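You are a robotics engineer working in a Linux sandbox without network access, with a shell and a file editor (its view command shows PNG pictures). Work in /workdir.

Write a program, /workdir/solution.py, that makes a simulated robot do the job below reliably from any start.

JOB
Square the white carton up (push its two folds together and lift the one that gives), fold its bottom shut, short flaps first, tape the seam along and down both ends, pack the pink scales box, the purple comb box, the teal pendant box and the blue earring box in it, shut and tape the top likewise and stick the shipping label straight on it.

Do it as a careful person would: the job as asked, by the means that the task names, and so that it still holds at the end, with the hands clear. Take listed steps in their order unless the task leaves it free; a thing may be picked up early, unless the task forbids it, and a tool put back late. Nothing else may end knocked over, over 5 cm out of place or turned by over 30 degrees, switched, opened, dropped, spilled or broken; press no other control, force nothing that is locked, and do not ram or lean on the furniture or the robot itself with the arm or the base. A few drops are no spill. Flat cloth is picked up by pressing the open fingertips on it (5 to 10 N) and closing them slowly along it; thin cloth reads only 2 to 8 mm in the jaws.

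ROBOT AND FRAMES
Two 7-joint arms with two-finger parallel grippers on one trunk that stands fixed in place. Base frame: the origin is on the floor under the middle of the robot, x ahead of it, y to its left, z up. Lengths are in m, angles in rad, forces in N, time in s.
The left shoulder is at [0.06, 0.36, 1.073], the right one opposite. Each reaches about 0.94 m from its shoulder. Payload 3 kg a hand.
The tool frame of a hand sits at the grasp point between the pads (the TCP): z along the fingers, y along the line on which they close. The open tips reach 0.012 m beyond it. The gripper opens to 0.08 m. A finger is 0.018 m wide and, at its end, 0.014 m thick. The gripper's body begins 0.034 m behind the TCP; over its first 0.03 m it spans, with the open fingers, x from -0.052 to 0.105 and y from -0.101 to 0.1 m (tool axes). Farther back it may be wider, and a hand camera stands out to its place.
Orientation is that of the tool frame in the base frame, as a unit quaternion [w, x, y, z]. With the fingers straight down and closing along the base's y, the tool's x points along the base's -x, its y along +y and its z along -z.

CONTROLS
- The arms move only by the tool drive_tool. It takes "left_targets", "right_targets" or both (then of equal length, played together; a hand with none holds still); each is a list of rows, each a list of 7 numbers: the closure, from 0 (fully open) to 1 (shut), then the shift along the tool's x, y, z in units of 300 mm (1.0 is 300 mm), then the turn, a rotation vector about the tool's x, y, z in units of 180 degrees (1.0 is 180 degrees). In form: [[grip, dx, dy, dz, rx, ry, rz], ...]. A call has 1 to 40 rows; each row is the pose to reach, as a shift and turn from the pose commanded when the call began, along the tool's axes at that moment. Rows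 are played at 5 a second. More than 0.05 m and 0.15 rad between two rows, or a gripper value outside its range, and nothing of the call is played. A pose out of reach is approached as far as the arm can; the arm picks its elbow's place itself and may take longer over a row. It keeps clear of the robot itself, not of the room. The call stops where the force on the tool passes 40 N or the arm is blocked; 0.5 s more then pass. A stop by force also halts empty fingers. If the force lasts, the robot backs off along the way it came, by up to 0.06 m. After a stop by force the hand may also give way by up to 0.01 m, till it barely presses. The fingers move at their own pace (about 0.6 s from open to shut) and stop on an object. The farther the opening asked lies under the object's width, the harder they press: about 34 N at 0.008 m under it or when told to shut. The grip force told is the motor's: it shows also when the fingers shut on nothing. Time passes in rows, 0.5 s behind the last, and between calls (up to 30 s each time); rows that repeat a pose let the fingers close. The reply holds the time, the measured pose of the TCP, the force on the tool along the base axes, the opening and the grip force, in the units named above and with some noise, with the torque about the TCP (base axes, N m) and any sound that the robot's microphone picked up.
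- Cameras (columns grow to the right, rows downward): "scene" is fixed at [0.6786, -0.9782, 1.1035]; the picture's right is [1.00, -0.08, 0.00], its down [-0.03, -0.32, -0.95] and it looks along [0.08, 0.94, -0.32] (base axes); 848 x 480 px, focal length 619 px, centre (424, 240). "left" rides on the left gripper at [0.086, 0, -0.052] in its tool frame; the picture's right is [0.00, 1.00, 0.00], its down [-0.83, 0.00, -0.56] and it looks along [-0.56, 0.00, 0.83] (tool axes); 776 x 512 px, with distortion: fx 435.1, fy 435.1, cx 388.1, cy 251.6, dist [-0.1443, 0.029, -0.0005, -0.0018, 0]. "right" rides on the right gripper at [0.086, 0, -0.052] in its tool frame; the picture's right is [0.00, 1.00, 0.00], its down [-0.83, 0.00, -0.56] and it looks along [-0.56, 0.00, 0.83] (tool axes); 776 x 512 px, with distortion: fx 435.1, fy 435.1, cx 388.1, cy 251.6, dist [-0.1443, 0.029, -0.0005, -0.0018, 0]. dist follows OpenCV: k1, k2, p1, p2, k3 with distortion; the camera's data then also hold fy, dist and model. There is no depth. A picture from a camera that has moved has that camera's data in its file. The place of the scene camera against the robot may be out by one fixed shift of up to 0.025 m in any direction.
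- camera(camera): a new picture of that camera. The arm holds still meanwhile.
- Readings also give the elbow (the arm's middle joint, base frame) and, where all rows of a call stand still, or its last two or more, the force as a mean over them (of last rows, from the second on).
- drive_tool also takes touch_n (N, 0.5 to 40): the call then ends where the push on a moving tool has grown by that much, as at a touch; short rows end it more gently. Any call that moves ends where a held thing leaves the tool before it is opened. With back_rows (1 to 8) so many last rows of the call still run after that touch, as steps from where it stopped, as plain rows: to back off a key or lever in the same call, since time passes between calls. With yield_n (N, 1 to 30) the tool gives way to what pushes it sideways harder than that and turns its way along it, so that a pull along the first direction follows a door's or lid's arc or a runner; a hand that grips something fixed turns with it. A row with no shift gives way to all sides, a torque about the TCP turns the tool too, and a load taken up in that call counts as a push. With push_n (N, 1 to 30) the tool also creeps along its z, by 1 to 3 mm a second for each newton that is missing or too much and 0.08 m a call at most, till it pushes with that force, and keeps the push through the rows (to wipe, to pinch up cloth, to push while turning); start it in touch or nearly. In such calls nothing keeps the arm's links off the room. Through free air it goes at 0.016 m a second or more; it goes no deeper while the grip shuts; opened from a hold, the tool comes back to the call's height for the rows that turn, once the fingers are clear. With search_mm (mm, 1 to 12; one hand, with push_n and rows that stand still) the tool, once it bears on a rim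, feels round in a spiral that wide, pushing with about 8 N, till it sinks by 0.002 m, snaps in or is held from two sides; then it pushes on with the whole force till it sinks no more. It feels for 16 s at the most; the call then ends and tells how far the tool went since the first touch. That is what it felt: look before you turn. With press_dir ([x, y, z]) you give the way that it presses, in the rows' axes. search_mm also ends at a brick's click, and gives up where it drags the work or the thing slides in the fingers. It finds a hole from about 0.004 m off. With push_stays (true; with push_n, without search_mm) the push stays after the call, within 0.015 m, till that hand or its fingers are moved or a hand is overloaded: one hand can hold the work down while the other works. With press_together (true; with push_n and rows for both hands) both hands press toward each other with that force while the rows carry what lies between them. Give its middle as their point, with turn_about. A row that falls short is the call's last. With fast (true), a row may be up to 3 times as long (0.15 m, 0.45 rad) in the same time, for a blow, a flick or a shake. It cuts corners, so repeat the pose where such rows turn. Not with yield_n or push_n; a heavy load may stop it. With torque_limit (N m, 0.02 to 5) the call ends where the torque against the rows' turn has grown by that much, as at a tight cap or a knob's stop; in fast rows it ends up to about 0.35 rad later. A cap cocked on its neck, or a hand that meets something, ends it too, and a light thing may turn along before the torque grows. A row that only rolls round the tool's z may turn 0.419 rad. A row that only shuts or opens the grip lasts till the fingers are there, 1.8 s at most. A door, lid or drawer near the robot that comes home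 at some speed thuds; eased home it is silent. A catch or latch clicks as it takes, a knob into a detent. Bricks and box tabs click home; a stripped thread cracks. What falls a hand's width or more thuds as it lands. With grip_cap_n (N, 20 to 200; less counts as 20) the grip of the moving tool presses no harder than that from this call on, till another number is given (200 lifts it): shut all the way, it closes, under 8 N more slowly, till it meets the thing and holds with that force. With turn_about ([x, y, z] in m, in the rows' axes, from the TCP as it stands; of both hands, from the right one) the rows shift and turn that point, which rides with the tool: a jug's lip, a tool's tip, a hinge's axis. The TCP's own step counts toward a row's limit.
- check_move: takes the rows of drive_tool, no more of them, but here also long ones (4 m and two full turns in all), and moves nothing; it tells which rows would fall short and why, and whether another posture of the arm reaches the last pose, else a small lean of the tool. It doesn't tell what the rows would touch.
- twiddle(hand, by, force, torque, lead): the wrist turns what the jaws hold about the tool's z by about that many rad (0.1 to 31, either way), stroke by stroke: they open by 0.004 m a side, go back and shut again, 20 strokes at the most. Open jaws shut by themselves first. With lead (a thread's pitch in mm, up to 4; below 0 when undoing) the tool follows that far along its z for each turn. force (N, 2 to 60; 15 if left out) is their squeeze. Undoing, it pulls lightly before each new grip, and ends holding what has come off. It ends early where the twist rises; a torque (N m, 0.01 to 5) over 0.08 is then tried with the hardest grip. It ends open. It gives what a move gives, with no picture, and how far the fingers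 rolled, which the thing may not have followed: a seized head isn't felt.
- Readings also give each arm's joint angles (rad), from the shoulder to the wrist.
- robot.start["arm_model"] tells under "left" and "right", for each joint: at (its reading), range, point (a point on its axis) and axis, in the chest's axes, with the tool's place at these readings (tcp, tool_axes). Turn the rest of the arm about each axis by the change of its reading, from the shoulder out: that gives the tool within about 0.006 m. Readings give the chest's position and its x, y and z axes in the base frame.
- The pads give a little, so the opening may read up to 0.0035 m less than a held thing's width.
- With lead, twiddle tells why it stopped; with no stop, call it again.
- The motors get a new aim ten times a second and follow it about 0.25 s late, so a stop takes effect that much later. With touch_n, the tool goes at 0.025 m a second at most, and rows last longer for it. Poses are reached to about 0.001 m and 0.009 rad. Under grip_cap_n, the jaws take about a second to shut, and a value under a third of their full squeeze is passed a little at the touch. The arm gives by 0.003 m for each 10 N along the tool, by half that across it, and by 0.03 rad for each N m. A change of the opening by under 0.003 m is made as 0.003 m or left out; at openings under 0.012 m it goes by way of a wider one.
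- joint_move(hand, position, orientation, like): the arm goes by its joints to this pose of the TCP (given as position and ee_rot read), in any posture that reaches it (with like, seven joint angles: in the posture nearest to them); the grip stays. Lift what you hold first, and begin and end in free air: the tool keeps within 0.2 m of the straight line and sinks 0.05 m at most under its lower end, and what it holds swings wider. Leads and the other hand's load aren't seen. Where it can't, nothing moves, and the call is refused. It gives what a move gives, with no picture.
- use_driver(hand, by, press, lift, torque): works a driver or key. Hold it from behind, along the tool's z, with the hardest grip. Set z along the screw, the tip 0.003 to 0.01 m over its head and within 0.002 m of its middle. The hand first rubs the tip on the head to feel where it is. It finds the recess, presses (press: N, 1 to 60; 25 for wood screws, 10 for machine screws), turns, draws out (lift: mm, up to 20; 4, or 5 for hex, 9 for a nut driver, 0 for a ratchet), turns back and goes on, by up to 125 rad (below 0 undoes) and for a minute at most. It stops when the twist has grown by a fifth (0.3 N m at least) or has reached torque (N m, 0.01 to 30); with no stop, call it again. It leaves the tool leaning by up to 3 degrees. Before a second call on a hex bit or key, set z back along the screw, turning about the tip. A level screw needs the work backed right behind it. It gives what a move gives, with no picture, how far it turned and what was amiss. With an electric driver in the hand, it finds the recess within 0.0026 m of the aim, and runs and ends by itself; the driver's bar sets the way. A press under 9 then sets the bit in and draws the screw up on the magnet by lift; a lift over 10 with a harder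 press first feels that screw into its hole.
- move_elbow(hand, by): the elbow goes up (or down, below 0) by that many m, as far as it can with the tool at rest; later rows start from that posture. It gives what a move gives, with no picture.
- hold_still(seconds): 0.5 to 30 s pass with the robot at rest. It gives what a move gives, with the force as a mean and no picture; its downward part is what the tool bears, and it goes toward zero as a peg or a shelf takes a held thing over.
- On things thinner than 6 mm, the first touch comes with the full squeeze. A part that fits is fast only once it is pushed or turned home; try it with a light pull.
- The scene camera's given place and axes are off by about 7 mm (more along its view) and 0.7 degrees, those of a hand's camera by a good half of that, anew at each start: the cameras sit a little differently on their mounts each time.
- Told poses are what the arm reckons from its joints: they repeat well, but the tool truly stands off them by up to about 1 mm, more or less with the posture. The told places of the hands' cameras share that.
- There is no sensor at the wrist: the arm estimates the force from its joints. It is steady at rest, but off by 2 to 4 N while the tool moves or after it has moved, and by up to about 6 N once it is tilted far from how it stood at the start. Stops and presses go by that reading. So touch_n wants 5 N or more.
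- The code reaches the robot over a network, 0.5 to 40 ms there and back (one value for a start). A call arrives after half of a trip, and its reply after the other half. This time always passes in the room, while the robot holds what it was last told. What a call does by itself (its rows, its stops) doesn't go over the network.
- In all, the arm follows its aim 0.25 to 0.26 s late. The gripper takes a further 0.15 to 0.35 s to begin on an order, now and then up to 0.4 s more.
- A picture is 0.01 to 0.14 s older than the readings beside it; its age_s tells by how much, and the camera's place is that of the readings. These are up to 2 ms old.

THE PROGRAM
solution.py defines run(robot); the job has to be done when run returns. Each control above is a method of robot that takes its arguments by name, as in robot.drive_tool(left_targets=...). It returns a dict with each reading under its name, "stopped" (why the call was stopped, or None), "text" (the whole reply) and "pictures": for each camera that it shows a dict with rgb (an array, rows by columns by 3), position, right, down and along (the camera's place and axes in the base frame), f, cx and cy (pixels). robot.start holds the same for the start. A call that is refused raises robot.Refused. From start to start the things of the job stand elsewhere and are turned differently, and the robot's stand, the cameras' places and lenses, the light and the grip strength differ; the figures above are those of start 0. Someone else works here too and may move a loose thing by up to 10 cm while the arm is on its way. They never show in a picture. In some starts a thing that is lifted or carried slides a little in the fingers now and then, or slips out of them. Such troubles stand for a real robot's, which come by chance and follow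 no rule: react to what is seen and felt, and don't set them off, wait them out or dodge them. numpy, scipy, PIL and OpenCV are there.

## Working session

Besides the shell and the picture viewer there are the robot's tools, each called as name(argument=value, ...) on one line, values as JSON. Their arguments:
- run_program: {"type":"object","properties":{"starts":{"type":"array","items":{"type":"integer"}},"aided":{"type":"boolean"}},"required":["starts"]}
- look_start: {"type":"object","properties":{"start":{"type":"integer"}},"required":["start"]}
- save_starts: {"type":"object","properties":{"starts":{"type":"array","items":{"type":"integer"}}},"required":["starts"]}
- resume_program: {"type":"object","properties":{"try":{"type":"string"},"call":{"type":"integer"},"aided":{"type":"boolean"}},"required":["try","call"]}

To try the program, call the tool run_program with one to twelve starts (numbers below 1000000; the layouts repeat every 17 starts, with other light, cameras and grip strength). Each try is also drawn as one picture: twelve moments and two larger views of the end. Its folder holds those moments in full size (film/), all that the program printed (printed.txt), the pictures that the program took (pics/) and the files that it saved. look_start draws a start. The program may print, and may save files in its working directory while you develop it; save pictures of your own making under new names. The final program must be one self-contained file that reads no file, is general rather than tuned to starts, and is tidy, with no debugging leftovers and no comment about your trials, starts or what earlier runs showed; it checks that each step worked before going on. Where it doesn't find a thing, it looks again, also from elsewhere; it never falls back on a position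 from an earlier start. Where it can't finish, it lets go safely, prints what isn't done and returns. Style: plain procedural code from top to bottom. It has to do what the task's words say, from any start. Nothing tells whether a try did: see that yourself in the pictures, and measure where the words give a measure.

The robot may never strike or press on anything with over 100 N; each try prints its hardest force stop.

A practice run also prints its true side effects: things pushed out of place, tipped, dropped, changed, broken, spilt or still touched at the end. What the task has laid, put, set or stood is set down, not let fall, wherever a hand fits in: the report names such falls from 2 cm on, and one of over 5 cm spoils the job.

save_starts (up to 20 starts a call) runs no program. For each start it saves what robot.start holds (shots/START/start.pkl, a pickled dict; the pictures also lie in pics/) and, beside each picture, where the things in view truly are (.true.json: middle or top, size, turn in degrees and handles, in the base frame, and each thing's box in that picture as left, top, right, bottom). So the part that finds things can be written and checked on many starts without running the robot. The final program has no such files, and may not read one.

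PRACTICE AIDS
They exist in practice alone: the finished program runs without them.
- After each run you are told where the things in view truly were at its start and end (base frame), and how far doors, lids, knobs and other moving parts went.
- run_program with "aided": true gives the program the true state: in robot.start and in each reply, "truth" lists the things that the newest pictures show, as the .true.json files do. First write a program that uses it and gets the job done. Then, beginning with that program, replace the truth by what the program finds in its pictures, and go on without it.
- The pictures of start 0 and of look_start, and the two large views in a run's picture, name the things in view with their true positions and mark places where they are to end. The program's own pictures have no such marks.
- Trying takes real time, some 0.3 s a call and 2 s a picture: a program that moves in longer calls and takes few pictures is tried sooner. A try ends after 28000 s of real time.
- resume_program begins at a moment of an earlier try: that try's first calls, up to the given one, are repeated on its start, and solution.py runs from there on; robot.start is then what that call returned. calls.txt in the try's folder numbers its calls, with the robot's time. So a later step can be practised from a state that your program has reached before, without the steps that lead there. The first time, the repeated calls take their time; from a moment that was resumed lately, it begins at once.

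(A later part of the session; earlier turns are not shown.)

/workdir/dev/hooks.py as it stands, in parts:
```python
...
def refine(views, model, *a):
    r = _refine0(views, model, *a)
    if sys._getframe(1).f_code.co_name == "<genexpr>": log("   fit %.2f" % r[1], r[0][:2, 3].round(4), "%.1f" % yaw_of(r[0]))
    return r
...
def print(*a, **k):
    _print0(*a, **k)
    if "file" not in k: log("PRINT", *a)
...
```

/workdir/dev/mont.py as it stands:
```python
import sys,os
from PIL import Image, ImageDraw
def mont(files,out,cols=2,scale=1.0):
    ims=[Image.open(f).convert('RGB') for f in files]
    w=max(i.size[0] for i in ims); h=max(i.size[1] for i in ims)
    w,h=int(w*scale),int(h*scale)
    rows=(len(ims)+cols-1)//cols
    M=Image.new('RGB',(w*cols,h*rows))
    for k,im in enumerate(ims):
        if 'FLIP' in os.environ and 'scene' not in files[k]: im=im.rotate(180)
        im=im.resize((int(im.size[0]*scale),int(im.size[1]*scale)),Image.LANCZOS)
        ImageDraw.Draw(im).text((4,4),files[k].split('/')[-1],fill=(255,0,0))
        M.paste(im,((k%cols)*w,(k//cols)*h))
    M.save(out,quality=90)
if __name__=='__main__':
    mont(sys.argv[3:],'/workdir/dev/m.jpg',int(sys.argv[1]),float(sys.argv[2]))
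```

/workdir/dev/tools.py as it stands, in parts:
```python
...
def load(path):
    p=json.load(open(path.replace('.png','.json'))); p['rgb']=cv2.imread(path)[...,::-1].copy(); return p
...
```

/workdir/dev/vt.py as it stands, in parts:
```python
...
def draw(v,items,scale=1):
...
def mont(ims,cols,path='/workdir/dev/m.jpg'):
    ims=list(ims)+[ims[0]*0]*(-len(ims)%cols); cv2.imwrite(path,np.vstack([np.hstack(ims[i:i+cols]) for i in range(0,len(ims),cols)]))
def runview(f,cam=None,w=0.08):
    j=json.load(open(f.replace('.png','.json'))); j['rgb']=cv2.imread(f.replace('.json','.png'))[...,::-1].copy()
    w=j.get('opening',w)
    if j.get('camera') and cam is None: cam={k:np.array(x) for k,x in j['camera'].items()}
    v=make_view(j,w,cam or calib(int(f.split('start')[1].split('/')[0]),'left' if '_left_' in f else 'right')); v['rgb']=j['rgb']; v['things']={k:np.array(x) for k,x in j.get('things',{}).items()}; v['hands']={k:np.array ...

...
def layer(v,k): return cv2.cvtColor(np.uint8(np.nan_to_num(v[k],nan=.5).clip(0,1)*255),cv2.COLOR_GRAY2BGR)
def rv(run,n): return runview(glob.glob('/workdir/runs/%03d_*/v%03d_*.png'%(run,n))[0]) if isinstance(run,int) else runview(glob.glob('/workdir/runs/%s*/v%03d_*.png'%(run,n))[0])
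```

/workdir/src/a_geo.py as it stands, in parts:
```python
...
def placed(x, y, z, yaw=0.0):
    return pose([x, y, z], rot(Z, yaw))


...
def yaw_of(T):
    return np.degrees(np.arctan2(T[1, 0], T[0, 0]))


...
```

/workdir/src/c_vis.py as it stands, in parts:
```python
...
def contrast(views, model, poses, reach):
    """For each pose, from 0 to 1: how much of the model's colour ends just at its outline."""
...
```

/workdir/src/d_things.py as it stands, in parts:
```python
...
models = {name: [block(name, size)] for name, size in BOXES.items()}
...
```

resume_program(try="075_start8", call=103, aided=true)

```text
start 8: the program crashed; ended at 269 s after 28 calls; force stops 0; side effects: parcel back bottom is still touched; parcel front bottom is still touched; picture: runs/076_start8/film.png
truly, at the start (base frame, m): white carton middle [0.718, -0.184, 0.742], turned -95.0 degrees; pink scales box middle [0.653, 0.148, 0.756], turned -100.0 degrees; white carton inside top [0.673, -0.18, 0.828], turned -95.0 degrees; purple comb box middle [0.625, 0.032, 0.752], turned 15.0 degrees; teal pendant box middle [0.729, 0.29, 0.754], turned 44.0 degrees; blue earring box middle [0.768, 0.16, 0.755], turned -94.0 degrees; shipping label middle [0.75, 0.044, 0.815], turned -97.0 degrees; label feeder middle [0.775, 0.041, 0.777], turned -97.0 degrees; white carton left bottom flap middle [0.631, -0.141, 0.749], turned to 0.0 degrees (shut 90.0, open 0.0); white carton front bottom flap middle [0.624, -0.175, 0.742], turned to 0.0 degrees (shut 90.0, open 0.0); white carton back bottom flap middle [0.609, -0.345, 0.752], turned to 0.0 degrees (shut 90.0, open 0.0); white carton right bottom flap middle [0.61, -0.38, 0.745], turned to -0.0 degrees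 (shut 90.0, open 0.0); white carton left wall middle [0.721, -0.149, 0.749], turned to 2.0 degrees (shut 90.0, open 0.0); white carton back wall middle [0.703, -0.353, 0.752], turned to 178.0 degrees (shut 90.0, open 0.0); white carton right wall middle [0.7, -0.388, 0.745], turned to 2.0 degrees (shut 90.0, open 0.0)
truly, at the end (base frame, m): white carton middle [0.637, -0.053, 0.876], turned -179.0 degrees; pink scales box middle [0.653, 0.148, 0.756], turned -100.0 degrees; white carton inside top [0.637, -0.14, 0.921], turned -179.0 degrees; purple comb box middle [0.625, 0.032, 0.752], turned 15.0 degrees; teal pendant box middle [0.729, 0.29, 0.754], turned 44.0 degrees; blue earring box middle [0.768, 0.16, 0.755], turned -94.0 degrees; shipping label middle [0.75, 0.044, 0.815], turned -97.0 degrees; white carton right bottom flap middle [0.562, -0.139, 0.924], turned to 89.6 degrees (shut 90.0, open 0.0); white carton front bottom flap middle [0.637, -0.096, 0.931], turned to 85.1 degrees (shut 90.0, open 0.0); white carton back bottom flap middle [0.644, -0.183, 0.932], turned to 84.0 degrees (shut 90.0, open 0.0); white carton right wall middle [0.518, -0.141, 0.876], turned to 91.8 degrees (shut 90.0, open 0.0); white carton back wall middle [0.644, -0.226, 0.876], turned to 88.2 degrees (shut 90.0, open 0.0); white carton left bottom flap middle [0.719, -0.14, 0.92], turned to 93.8 degrees (shut 90.0, open 0.0); white carton right top flap middle [0.518, -0.141, 0.787], turned to 0.0 degrees (shut 90.0, open 0.0); white carton back top flap middle [0.644, -0.226, 0.783], turned to 0.6 degrees (shut 90.0, open 0.0); white carton front top flap middle [0.637, -0.053, 0.783], turned to 0.5 degrees (shut 90.0, open 0.0)
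truly, parts that move: white carton left bottom flap turns from 90 (shut) to 0 (open) degrees: 0 at the start, 0 to 161.4 on the way, 93.8 at the end; white carton front bottom flap turns from 90 (shut) to 0 (open) degrees: 0 at the start, 0 to 88.6 on the way, 85.1 at the end; white carton back bottom flap turns from 90 (shut) to 0 (open) degrees: 0 at the start, 0 to 89.5 on the way, 84 at the end; white carton right bottom flap turns from 90 (shut) to 0 (open) degrees: -0 at the start, -0 to 153.1 on the way, 89.6 at the end; white carton left wall turns from 90 (shut) to 0 (open) degrees: 2 at the start, 2 to 135 on the way, 91.9 at the end; white carton back wall turns from 90 (shut) to 0 (open) degrees: 178 at the start, 45 to 178 on the way, 88.2 at the end; white carton right wall turns from 90 (shut) to 0 (open) degrees: 2 at the start, 2 to 135 on the way, 91.8 at the end; white carton right top flap turns from 90 (shut) to 0 (open) degrees: -0 at the start, -0 to -0 on the way, 0 at the end
Traceback (most recent call last):
  File "solution.py", line 1355, in run
    if "rip" in heard: roll(END + 0.03, 0.04, 15, 0, yaw, 0.02)
                       ~~~~^^^^^^^^^^^^^^^^^^^^^^^^^^^^^^^^^^^^
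  File "solution.py", line 1341, in roll
    move(right=rolling(S @ pose([x, 0, 0], rot(Z, yaw)), 0, z, slant) @ pose(hold[:3, 3], rot(Z, twist) @ hold[:3, :3]), step=step, turn=0.05, rest=2)
    ~~~~^^^^^^^^^^^^^^^^^^^^^^^^^^^^^^^^^^^^^^^^^^^^^^^^^^^^^^^^^^^^^^^^^^^^^^^^^^^^^^^^^^^^^^^^^^^^^^^^^^^^^^^^^^^^^^^^^^^^^^^^^^^^^^^^^^^^^^^^^^^^^^
  File "solution.py", line 159, in move
    return drive({hand: path + path[-1:] * rest for hand, path in paths.items()}, **options)
  File "solution.py", line 143, in drive
    raise Slipped("a held thing slipped out of the fingers")
<run_path>.Slipped: a held thing slipped out of the fingers
```

```bash
cd /workdir && grep -E "^      S|heard" runs/076_start8/log.txt | cut -c1-200
```

```text
      S hold [[-0.965, -0.004, 0.261, -0.047], [-0.005, 1.0, -0.003, -0.017], [-0.261, -0.004, -0.965, 0.003], [0.0, 0.0, 0.0, 1.0]]
      S [0.148, -0.05, -10.0, 0.0, 0.0] (np.float64(-9.3), -169.0, 88) [0.3, -4.3] [-0.1, 0.27, 0.32] 0.0221 []
      S [0.138, -0.05, -10.0, 0.0, 0.0] (np.float64(-9.3), -169.0, 88) [0.4, -4.7] [0.1, 0.29, 0.31] 0.0221 []
      S [0.136, -0.05, -10.0, 0.0, 0.0] (np.float64(-9.3), -170.0, 88) [2.0, -4.5] [-0.04, 0.09, 0.33] 0.0221 []
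      S [0.134, -0.05, -10.0, 0.0, 0.0] (np.float64(-9.3), -170.0, 88) [3.5, -5.3] [0.16, -0.26, 0.33] 0.0221 []
      S [0.132, -0.05, -10.0, -1.0, 0.0] (np.float64(-8.7), -167.0, 88) [4.3, -5.3] [0.08, -0.46, 0.4] 0.0224 []
      S [0.132, -0.035, -10.0, -2.0, 0.0] (np.float64(-8.7), -169.0, 88) [3.2, -4.4] [-0.01, -0.58, 0.14] 0.0224 []
      S [0.148, -0.035, -10.0, 0.0, 0.0] (np.float64(-9.9), -169.0, 88) [-0.3, -4.7] [-0.02, 0.24, 0.38] 0.0221 []
      S [0.148, -0.05, 2.0, 0.0, 3.0] (np.float64(2.4), -39.0, 88) [0.0, -4.5] [-0.02, 0.29, 0.23] 0.0221 []
      S [0.138, -0.05, 2.0, 0.0, 3.0] (np.float64(2.2), -41.0, 88) [0.0, -4.6] [0.12, 0.32, 0.19] 0.0221 []
      S [0.136, -0.05, 2.0, 0.0, 3.0] (np.float64(2.4), -41.0, 88) [0.6, -4.8] [0.12, 0.32, 0.23] 0.0221 []
      S [0.134, -0.05, 2.0, 0.0, 3.0] (np.float64(2.2), -38.0, 88) [1.6, -4.7] [0.09, 0.24, 0.3] 0.0221 []
      S [0.132, -0.05, 2.0, 0.0, 3.0] (np.float64(2.9), -34.0, 88) [3.4, -4.9] [0.12, -0.2, 0.2] 0.0221 []
      S [0.13, -0.05, 2.0, -1.0, 3.0] (np.float64(2.8), -30.0, 88) [4.6, -4.0] [0.09, -0.28, 0.27] 0.0221 []
      S [0.13, -0.035, 2.0, -2.0, 3.0] (np.float64(2.8), -31.0, 88) [4.3, -5.7] [0.09, -0.39, 0.05] 0.0224 []
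      S [0.148, -0.035, 2.0, 0.0, 3.0] (np.float64(2.2), -45.0, 88) [-0.9, -4.2] [-0.28, 0.23, 0.2] 0.0221 []
      S [0.148, -0.05, 2.0, 0.0, -3.0] (np.float64(1.8), -55.0, 88) [0.1, -3.7] [-0.01, 0.32, 0.31] 0.0221 []
      S [0.138, -0.05, 2.0, 0.0, -3.0] (np.float64(2.2), -52.0, 88) [1.4, -4.8] [0.19, 0.21, 0.27] 0.0221 []
      S [0.136, -0.05, 2.0, 0.0, -3.0] (np.float64(2.2), -44.0, 88) [3.1, -5.8] [0.37, -0.02, 0.33] 0.0221 []
      S [0.134, -0.05, 2.0, -1.0, -3.0] (np.float64(2.2), -41.0, 88) [4.3, -5.1] [0.26, -0.35, 0.31] 0.0221 []
      S [0.134, -0.035, 2.0, -2.0, -3.0] (np.float64(2.2), -39.0, 88) [3.8, -6.0] [0.09, -0.49, 0.24] 0.0224 []
      S [0.148, -0.035, 2.0, 0.0, -3.0] (np.float64(1.6), -54.0, 88) [-0.2, -4.4] [-0.25, 0.24, 0.27] 0.0221 []
      S [0.148, -0.05, -10.0, 0.0, 0.0] (np.float64(-9.9), -169.0, 88) [0.9, -4.5] [-0.13, 0.3, 0.43] 0.0221 []
      S [0.138, -0.05, -10.0, 0.0, 0.0] (np.float64(-9.9), -169.0, 88) [1.4, -5.2] [0.19, 0.23, 0.36] 0.0221 []
      S [0.136, -0.05, -10.0, 0.0, 0.0] (np.float64(-9.3), -168.0, 88) [2.4, -4.7] [0.14, -0.04, 0.41] 0.0221 []
      S [0.134, -0.05, -10.0, -8.2, 0.0] (np.float64(-9.3), -167.0, 88) [4.0, -5.6] [0.06, -0.6, 0.34] 0.0244 []
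26 t265 roll:1341 r[842, -146, 1074] F[5, 2, -6] T-0.55 w25.4 e-36,114 heard: rip
      S [0.134, -0.035, -10.0, -11.0, 0.0] (np.float64(-9.3), -165.0, 88) [4.6, -6.3] [0.13, -0.55, 0.2] 0.0254 ['rip']
      S [0.148, -0.035, -10.0, 0.0, 0.0] (np.float64(-9.9), -165.0, 87) [1.0, -4.8] [-0.08, 0.16, 0.29] 0.0221 []
28 t269 roll:1341 r[818, -146, 1117] F[1, 1, -1] T0.26 w0.0 e-37,124 heard: snap, thud stopped in row 5 (right hand): the held thing left the tool; the commanded pose is now the measured one
--
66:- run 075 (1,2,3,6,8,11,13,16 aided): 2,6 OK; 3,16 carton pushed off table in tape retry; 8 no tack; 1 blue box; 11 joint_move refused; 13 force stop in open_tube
```

```bash
cd /workdir && grep -E "PRINT|STEP|TROUBLE" runs/075_start1/log.txt | cut -c1-220; grep -v "pic v" runs/075_start1/log.txt | grep -B45 "^TROUBLE" | cut -c1-190
```

```text
#### STEP 0 find the things at call 0 t0 real 0
#### STEP 1 square the carton up at call 6 t4 real 36
#### STEP 2 fold the bottom shut at call 57 t127 real 156
#### STEP 3 tape the bottom at call 76 t171 real 194
PRINT Taping once more, because the gun's roller does not meet the flaps.
PRINT Taping once more, because the gun catches on the carton.
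#### STEP 4 turn the carton over at call 350 t724 real 821
#### STEP 5 pack the boxes at call 383 t783 real 878
TROUBLE the blue box could not be grasped [('pack_boxes', 685), ('pick_box', 647)]
PRINT TROUBLE pack the boxes the blue box could not be grasped
467 t950 drag_box/grip:169 l[740, 205, 980] F[-1, 0, 0] T-0.10 w19.1 e20,127
468 t953 hover/travel:192 l[905, 208, 825] F[0, -1, -1] T0.10 w19.1 e23,109
     = C[.643 -.055 .798] y-1.0 t92 lw=88
   see blue True 0.51 [0.8984 0.2044] -111.4 err [-3 -2  0] 2 0.2s
470 t954 drag_box/grip:169 l[905, 207, 825] F[0, -1, -1] T0.09 w19.1 e23,109
471 t957 hover/travel:192 l[901, 205, 824] F[0, 0, 0] T0.00 w19.1 e22,110
472 t958 travel/settle:177 l[900, 205, 825] F[0, 0, -1] T0.04 w19.1 e22,110
   see blue False 0.42 [0.8984 0.2044] -111.4 err [-3 -2  0] 2 0.2s
474 t960 drag_box/hover:595 l[899, 204, 980] F[0, -1, -1] T0.07 w19.1 e22,118
475 t962 locate/travel:192 l[739, 205, 980] F[1, -2, 0] T0.06 w19.1 e20,127
476 t962 travel/settle:177 l[740, 205, 979] F[0, -2, 1] T0.05 w19.1 e20,127
     = C[.643 -.055 .798] y-1.0 t92 fb=88 lw=88
   see blue True 0.70 [0.9032 0.2065] -18.2 err [2 1 0] 5 0.2s
478 t964 drag_box/grip:169 l[740, 205, 979] F[0, -2, 0] T0.00 w19.1 e20,127
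479 t966 hover/travel:192 l[905, 207, 824] F[0, -1, -1] T-0.03 w19.1 e23,109
     = C[.643 -.055 .798] y-1.0 t92 lw=88
   see blue False 0.44 [0.9032 0.2065] -18.2 err [2 1 0] 5 0.2s
481 t968 drag_box/hover:595 l[905, 206, 978] F[0, 0, -1] T0.12 w19.1 e22,117
482 t970 locate/travel:192 l[740, 206, 979] F[-2, -1, 1] T-0.13 w19.1 e20,127
     = C[.643 -.055 .798] y-1.0 t92 fb=88 lw=88
   see blue True 0.68 [0.9032 0.2068] -17.9 err [2 1 0] 5 0.2s
484 t971 drag_box/grip:169 l[740, 206, 979] F[-1, -2, 1] T-0.13 w19.1 e20,127
485 t974 hover/travel:192 l[905, 208, 823] F[0, -1, 0] T0.09 w19.1 e23,109
486 t975 travel/settle:177 l[905, 206, 826] F[0, -1, 0] T0.04 w19.1 e23,109
     = C[.643 -.055 .798] y-1.0 t92 lw=88
   see blue False 0.41 [0.9032 0.2068] -17.9 err [2 1 0] 5 0.2s
488 t977 drag_box/hover:595 l[905, 206, 980] F[0, -2, 0] T-0.04 w19.1 e22,117
489 t979 locate/travel:192 l[739, 208, 980] F[-1, -1, 0] T-0.13 w19.1 e20,127
     = C[.643 -.055 .798] y-1.0 t92 fb=88 lw=88
   see blue True 0.68 [0.9032 0.2066] -18.2 err [2 1 0] 5 0.2s
491 t980 drag_box/grip:169 l[739, 208, 980] F[-1, -1, 0] T-0.12 w19.1 e20,127
492 t983 hover/travel:192 l[904, 207, 825] F[-1, -1, 0] T0.12 w19.1 e23,109
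     = C[.643 -.055 .798] y-1.0 t92 lw=88
   see blue True 0.51 [0.8987 0.2047] -112.0 err [-2 -1  0] 1 0.2s
494 t984 drag_box/grip:169 l[905, 207, 826] F[-1, -1, 0] T0.12 w19.1 e23,109
495 t986 hover/travel:192 l[900, 204, 826] F[-1, -1, -1] T-0.04 w19.1 e22,110
   see blue False 0.41 [0.8987 0.2047] -112.0 err [-2 -1  0] 1 0.2s
497 t988 drag_box/hover:595 l[900, 204, 980] F[0, 0, 0] T0.02 w19.1 e22,118
498 t990 locate/travel:192 l[740, 205, 980] F[-1, -2, 0] T0.08 w19.1 e20,127
     = C[.643 -.055 .798] y-1.0 t92 fb=88 lw=88
   see blue True 0.68 [0.9031 0.2068] 162.2 err [2 1 0] 5 0.2s
500 t992 drag_box/grip:169 l[740, 205, 980] F[-1, -2, 0] T0.07 w19.1 e20,127
501 t994 hover/travel:192 l[904, 206, 825] F[0, -2, 0] T-0.03 w19.1 e22,109
     = C[.643 -.055 .798] y-1.0 t92 lw=88
   see blue True 0.50 [0.8982 0.2044] -111.4 err [-3 -2  0] 2 0.2s
TROUBLE the blue box could not be grasped [('pack_boxes', 685), ('pick_box', 647)]
```

```bash
cd /workdir && grep -v "pic v" runs/075_start11/log.txt | grep -B8 -A2 "^TROUBLE" | cut -c1-330; grep -v "pic v" runs/075_start13/log.txt | grep -B26 -A2 "^TROUBLE" | cut -c1-230
```

```text
     = gun[.755 -.624 .769] y-11.0 t0
461 t948 put_gun_back/grip:169 r[693, -631, 782] F[-1, -1, -1] T-0.09 w49.8 e-42,123
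462 t950 return_gun/put_gun_back:972 r[692, -630, 969] F[1, -1, -1] T0.05 w49.8 e-40,131
463 t955 park/travel:192 l[580, 220, 1085] F[0, 0, 0] T0.06 w79.8 e35,139
     = C[.649 -.051 .792] y0.0 t90 ft=90 lt=92
464 t956 travel/settle:177 l[580, 220, 1080] F[0, 0, 1] T0.14 w79.8 e35,139
465 t957 locate_carton/tuck_elbow:183 l[580, 220, 1080] F[0, 0, 1] T0.15 w79.8 e35,139
REFUSED locate_carton/tuck_elbow:186 the robot refused a move: it found no way there; nothing moved
TROUBLE the robot refused a move: it found no way there; nothing moved [('<lambda>', 1210), ('tape_seam', 1128), ('true_up', 855), ('locate_carton', 1301), ('locate_carton', 445), ('tuck_elbow', 186), ('_ask', 1264), ('ask', 107)]
[[0.709, -0.037, -0.442, 2.084, -0.012, 1.093, 0.272], [-0.019, 0.506, -0.447, 1.719, 0.316, 0.862, -0.414]] [[0.1309, 0.346, 1.3909], [0.277, -0.4001, 1.3129]]
PRINT TROUBLE tape the top the robot refused a move: it found no way there; nothing moved
18 t36 lay_out/travel:192 l[701, -95, 840] F[1, 1, 1] T0.13 w3.7 e17,119 r[700, -406, 840] F[0, 1, -2] T0.06 w4.1 e-36,130
19 t39 press_folds/lay_out:738 l[701, -95, 778] F[2, -1, 2] T0.31 w3.7 e16,115
20 t41 press_folds/lay_out:739 l[701, -96, 764] F[0, 0, 0] T0.03 w3.7 e16,114 TOUCH
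21 t44 press_folds/lay_out:738 r[700, -406, 777] F[0, 1, -2] T0.07 w4.1 e-37,127
22 t46 press_folds/lay_out:739 r[700, -406, 768] F[1, 2, 0] T0.23 w4.1 e-37,126 TOUCH
23 t51 press_folds/lay_out:741 l[624, -85, 764] F[2, -1, 4] T0.26 w3.7 e16,121 r[624, -396, 767] F[3, 0, 5] T0.06 w3.7 e-37,129
     = C[.65 -.155 .742] y-90.0 t0 lw=2
24 t56 locate_flat/travel:192 l[600, -50, 1000] F[0, 0, 0] T-0.09 w3.7 e24,132 r[600, -430, 1000] F[2, 1, 1] T0.05 w4.1 e-37,138
     = C[.649 -.155 .742] y-90.0 t0 lw=2
   see carton True 0.97 [ 0.6494 -0.2401] 0.0  0.6s
27 t58 press_folds/grip:169 l[600, -50, 1000] F[0, 0, 0] T-0.09 w49.6 e24,132 r[600, -430, 1000] F[2, 2, 1] T0.05 w50.3 e-37,138
28 t59 press_folds/tuck_elbow:183 l[600, -50, 1080] F[1, 0, -1] T0.13 w49.6 e25,133
29 t62 press_folds/tuck_elbow:186 l[649, -15, 1080] F[2, 1, -1] T0.21 w49.6 e14,128 r[600, -430, 1000] F[1, 2, 0] T0.01 w50.3 e-37,138
30 t66 press_folds/travel:192 l[649, -15, 812] F[0, 0, 0] T0.01 w49.6 e9,118 r[650, -464, 812] F[1, 0, -1] T0.04 w50.3 e-38,130
   see carton False 0.43 [ 0.6494 -0.2401] 0.0  0.6s
33 t70 square_up/press_folds:806 l[649, -15, 767] F[1, 1, 1] T0.01 w49.6 e9,116 r[649, -465, 767] F[2, 1, 0] T0.13 w50.3 e-38,127
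34 t71 square_up/press_folds:807 l[649, -16, 752] F[-1, 1, 2] T-0.11 w49.6 e9,115 r[650, -465, 754] F[0, -1, 2] T0.12 w50.7 e-38,126
35 t72 square_up/press_folds:809 l[649, -21, 752] F[1, 2, -1] T0.18 w49.6 e9,115 r[650, -460, 754] F[0, -3, 2] T-0.25 w50.7 e-38,126
36 t74 square_up/press_folds:809 l[649, -23, 752] F[2, 2, 0] T0.31 w49.6 e9,115 r[650, -458, 754] F[1, -3, 3] T0.00 w50.3 e-38,126
37 t75 square_up/press_folds:809 l[649, -25, 753] F[0, 3, 2] T0.06 w49.6 e9,114 r[650, -456, 753] F[1, -3, 3] T-0.08 w50.3 e-38,126
     = C[.65 -.157 .742] y-90.0 t0 lw=2
38 t76 square_up/press_folds:809 l[649, -25, 753] F[0, 6, 1] T0.04 w49.6 e9,114 r[650, -456, 753] F[0, -7, 3] T-0.12 w50.3 e-38,126
39 t77 square_up/press_folds:809 l[650, -25, 753] F[0, 9, 2] T-0.01 w49.6 e9,114 r[649, -456, 753] F[1, -10, 3] T-0.01 w50.3 e-38,126
     = C[.65 -.156 .742] y-90.0 t0 lw=2
40 t84 open_tube/follow:776 l[654, 3, 794] F[2, 4, 0] T0.24 w49.6 e12,120 r[650, -426, 853] F[2, -3, -1] T0.15 w50.3 e-36,132 stops so far: 1, the hardest at 41 N stopped in row 35 (left hand): the force on the tool passed its lim
     = C[.653 -.131 .791] y-90.0 t18 lw=4
TROUBLE the arm stopped: stopped in row 35 (left hand): the force on the tool passed its limit at 41 N (the readings are from after the stop); the commanded pose is now the measured one [('square_up', 818), ('open_tube', 782), ('f
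[[1.129, 0.986, -0.775, 1.644, 1.318, 0.935, 1.276], [0.084, 0.469, -0.218, 2.04, 0.349, 0.679, 1.196]] [[0.2392, 0.117, 1.198], [0.275, -0.3599, 1.3181]]
PRINT TROUBLE square the carton up the arm stopped: stopped in row 35 (left hand): the force on the tool passed its limit at 41 N (the readings are from after the stop); the commanded pose is now the measured one
```

```bash
cd /workdir && ls runs/075_start1 | tail -12; ls runs/075_start13; python3 dev/mont.py 2 0.8 $(ls runs/075_start1/v*hover.png | tail -2) runs/075_start13/v*trouble.png
```

```text
v076_left_hover.json
v076_left_hover.png
v077_left_locate.json
v077_left_locate.png
v078_left_hover.json
v078_left_hover.png
v079_scene_trouble.json
v079_scene_trouble.png
v080_left_trouble.json
v080_left_trouble.png
v081_right_trouble.json
v081_right_trouble.png
calls.txt
ck.pkl
film
film.png
log.txt
pics
printed.txt
solution.py
v001_scene_step1.json
v001_scene_step1.png
v002_left_hover.json
v002_left_hover.png
v003_left_locate.json
v003_left_locate.png
v004_left_locate_flat.json
v004_left_locate_flat.png
v005_right_locate_flat.json
v005_right_locate_flat.png
v006_left_press_folds.json
v006_left_press_folds.png
v007_right_press_folds.json
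v007_right_press_folds.png
v008_scene_trouble.json
v008_scene_trouble.png
v009_left_trouble.json
v009_left_trouble.png
v010_right_trouble.json
v010_right_trouble.png
```

View /workdir/dev/m.jpg

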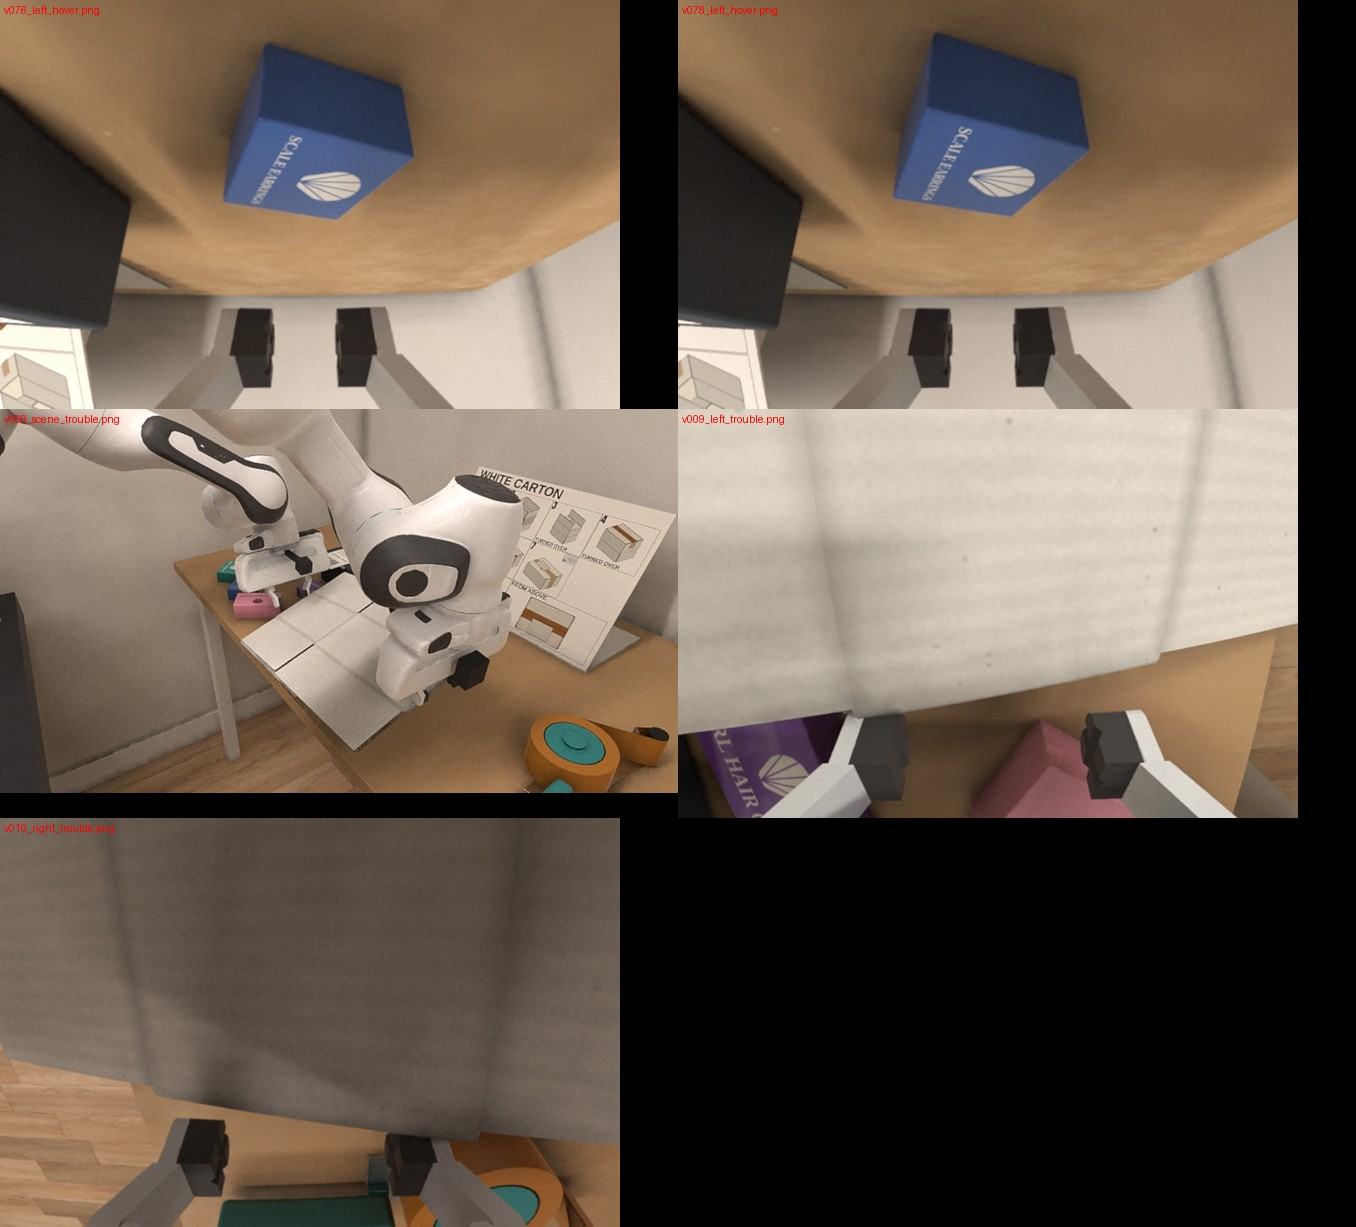

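```bash
cd /workdir && cat dev/vt.py | head -50; grep -h "see " runs/075_*/log.txt | grep -v carton | awk '{print $2, $3, $4}' | sort | awk '{k=$1; a[k]=a[k]" "$3} END{for(k in a) print k, a[k]}' | cut -c1-400
```

```text
import sys,pickle,json,glob,time; sys.path.insert(0,'/workdir/dev')
for f in ('a_geo','b_move','c_vis','d_things','e_boxes','f_carton','g_tape'): exec(open('/workdir/src/%s.py'%f).read())
import os; os.chdir('/workdir')
from col import truthof
np.set_printoptions(suppress=True,precision=4,linewidth=200)
def tool_of(r,h):
    w,x,y,z=r[h+'_ee_rot']; return pose(r[h+'_position'],Rotation.from_quat([x,y,z,w]).as_matrix())
def shot(s,h,cam=None):
    r=pickle.load(open('/workdir/shots/%d/start.pkl'%s,'rb')); p=r['pictures'][h]
    v=make_view(p,r[h+'_grip_width'],cam or calib(s,h)); v['rgb']=p['rgb']; return v
def draw(v,items,scale=1):
    im=cv2.resize(v['rgb'][...,::-1],None,fx=scale,fy=scale,interpolation=cv2.INTER_CUBIC)
    for model,T in items:
        eye=apply(inv(T),v['eye'][:3,3])
        for c,P,a,b in model:
            rim=(((eye-P)*a).sum(1)>0)!=(((eye-P)*b).sum(1)>0)
            for u,w in zip(*project(v,apply(T,P[rim]))):
                if np.isfinite(u): cv2.circle(im,(int((u+.5)*scale),int((w+.5)*scale)),1,(0,0,255),-1)
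    return im
def mont(ims,cols,path='/workdir/dev/m.jpg'):
    ims=list(ims)+[ims[0]*0]*(-len(ims)%cols); cv2.imwrite(path,np.vstack([np.hstack(ims[i:i+cols]) for i in range(0,len(ims),cols)]))
def runview(f,cam=None,w=0.08):
    j=json.load(open(f.replace('.png','.json'))); j['rgb']=cv2.imread(f.replace('.json','.png'))[...,::-1].copy()
    w=j.get('opening',w)
    if j.get('camera') and cam is None: cam={k:np.array(x) for k,x in j['camera'].items()}
    v=make_view(j,w,cam or calib(int(f.split('start')[1].split('/')[0]),'left' if '_left_' in f else 'right')); v['rgb']=j['rgb']; v['things']={k:np.array(x) for k,x in j.get('things',{}).items()}; v['hands']={k:np.array(x) for k,x in j.get('hands',{}).items()}; v['truth']={t['name']:t for t in j.get('truth') or []}; return v

CAL=pickle.load(open('dev/cal.pkl','rb')) if os.path.exists('dev/cal.pkl') else {}
def calib(s,h):
    if (s,h) not in CAL:
        r=pickle.load(open('/workdir/shots/%d/start.pkl'%s,'rb')); CAL[s,h]=calibrate([r['pictures'][h]],r[h+'_grip_width']); pickle.dump(CAL,open('dev/cal.pkl','wb'))
    return CAL[s,h]

def layer(v,k): return cv2.cvtColor(np.uint8(np.nan_to_num(v[k],nan=.5).clip(0,1)*255),cv2.COLOR_GRAY2BGR)
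def rv(run,n): return runview(glob.glob('/workdir/runs/%03d_*/v%03d_*.png'%(run,n))[0]) if isinstance(run,int) else runview(glob.glob('/workdir/runs/%s*/v%03d_*.png'%(run,n))[0])
gun  0.62 0.64 0.66 0.66 0.66 0.68 0.68 0.68 0.69 0.69 0.70 0.70 0.70 0.71 0.71 0.71 0.71 0.71 0.71 0.71 0.71 0.71 0.71 0.71 0.71 0.71 0.71 0.71 0.71 0.71 0.71 0.71 0.72 0.72 0.72 0.72 0.72 0.73 0.73 0.73 0.73 0.74 0.74 0.76 0.78 0.79 0.82 0.86 0.86 0.87 0.87 0.87 0.87 0.87 0.89 0.89 0.89 0.89 0.89 0.89 0.89 0.90 0.91 0.91 0.92 0.92 0.92 0.92 0.92 0.92 0.93 0.93 0.94 0.94 0.94 0.94 0.96 0.96
purple  0.00 0.42 0.47 0.57 0.58 0.69 0.72 0.72 0.82 0.83 0.85 0.86 0.87 0.87 0.87 0.89 0.92 0.92 0.94 0.94 0.94 0.95 0.97 0.98 0.99 0.99 1.00 1.00 1.00 1.00 1.00 1.00 1.00 1.00
pink  0.66 0.72 0.73 0.73 0.74 0.88 0.90 0.90 0.91 0.93 0.93 0.96 0.96 0.97 0.98 0.99 1.00 1.00 1.00 1.00 1.00 1.00 1.00 1.00
label  0.65 0.71 0.72 0.74 0.74 0.75 0.75 0.76 0.76 0.78 0.80 0.84
teal  0.00 0.00 0.00 0.00 0.75 0.79 0.88 1.00 1.00 1.00 1.00 1.00 1.00 1.00 1.00 1.00 1.00 1.00 1.00 1.00 1.00 1.00 1.00 1.00 1.00
blue  0.39 0.41 0.41 0.42 0.44 0.44 0.49 0.50 0.51 0.51 0.52 0.53 0.53 0.53 0.57 0.62 0.66 0.68 0.68 0.68 0.68 0.68 0.69 0.70 0.70 0.70 0.71 0.72 0.73 0.73 0.73 0.73 0.74 0.76 0.76 0.77 0.78 0.78 0.81 0.82 0.83 0.84 0.85 0.86 0.87 0.88 0.88 0.93 0.96 0.98
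```

```bash
cd /workdir && cat > dev/q.py <<'E'
from vt import *
ims=[]
for n in (76,78):
    v=rv('075_start1/'[:-1]+'/..' if 0 else '075_start1',n) if 0 else runview('/workdir/runs/075_start1/v%03d_left_hover.png'%n)
    t=v['truth']['blue earring box']; print(t)
    T=placed(*t['centre'],t['yaw'])
    for yaw in (0,90):
        F,fit=refine([v],models['blue'],T@placed(0,0,0,yaw),0.004); print(yaw,F[:3,3],yaw_of(F),fit,[contrast([v],models['blue'],F[None],r)[0].round(2) for r in (0.0006,0.001,0.0015,0.002,0.003)])
        F2,fit=refine([v],models['blue'],F,0.002,(0,1,2,3,4,5)); print('  6dof',F2[:3,3],fit)
        ims.append(draw(v,[(models['blue'],F)])[:300,200:600])
    ims.append(layer(v,'blue')[:300,200:600])
mont(ims,3)
print(json.load(open('/workdir/runs/075_start1/v076_left_hover.json'))['camera'])
E
cd dev && python3 q.py
```

```text
{'name': 'blue earring box', 'centre': [0.901, 0.206, 0.755], 'size': [0.055, 0.05, 0.03], 'yaw': -23.0, 'tilt': 0, 'foot_top_z': [0.74, 0.77]}
0 [0.9011 0.2043 0.755 ] -23.027910581019864 0.37467219235547716 [np.float64(0.33), np.float64(0.44), np.float64(0.53), np.float64(0.54), np.float64(0.59)]
  6dof [0.9086 0.2084 0.749 ] 0.5647930346996239
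90 [0.9029 0.2149 0.755 ] 67.2774834285752 0.3495585986445906 [np.float64(0.33), np.float64(0.37), np.float64(0.41), np.float64(0.45), np.float64(0.5)]
  6dof [0.8995 0.2115 0.7569] 0.37832284641878333
{'name': 'blue earring box', 'centre': [0.901, 0.206, 0.755], 'size': [0.055, 0.05, 0.03], 'yaw': -23.0, 'tilt': 0, 'foot_top_z': [0.74, 0.77]}
0 [0.9009 0.2046 0.755 ] -22.737072290162477 0.40966994026811754 [np.float64(0.36), np.float64(0.46), np.float64(0.56), np.float64(0.55), np.float64(0.61)]
  6dof [0.9084 0.2086 0.7488] 0.6104489455609134
90 [0.9024 0.2141 0.755 ] 67.31666698825548 0.40330523529472906 [np.float64(0.39), np.float64(0.41), np.float64(0.45), np.float64(0.49), np.float64(0.54)]
  6dof [0.9016 0.2126 0.7552] 0.38646605081786617
{'mount': [[0.9999999999999998, 2.4479423209999967e-19, -1.0888687434398503e-19, 0.0037846892663544462], [1.2426704764693135e-19, 0.9999627116481028, 0.008635699935344899, 0.0016444359679714804], [1.9725397390322027e-19, -0.008635699935344899, 0.9999627116481026, -0.00237936342131162], [0.0, 0.0, 0.0, 1.0]], 'red': 0.043690845370292664, 'yellow': -0.04508906602859497, 'light': 5.322638034820557}
```

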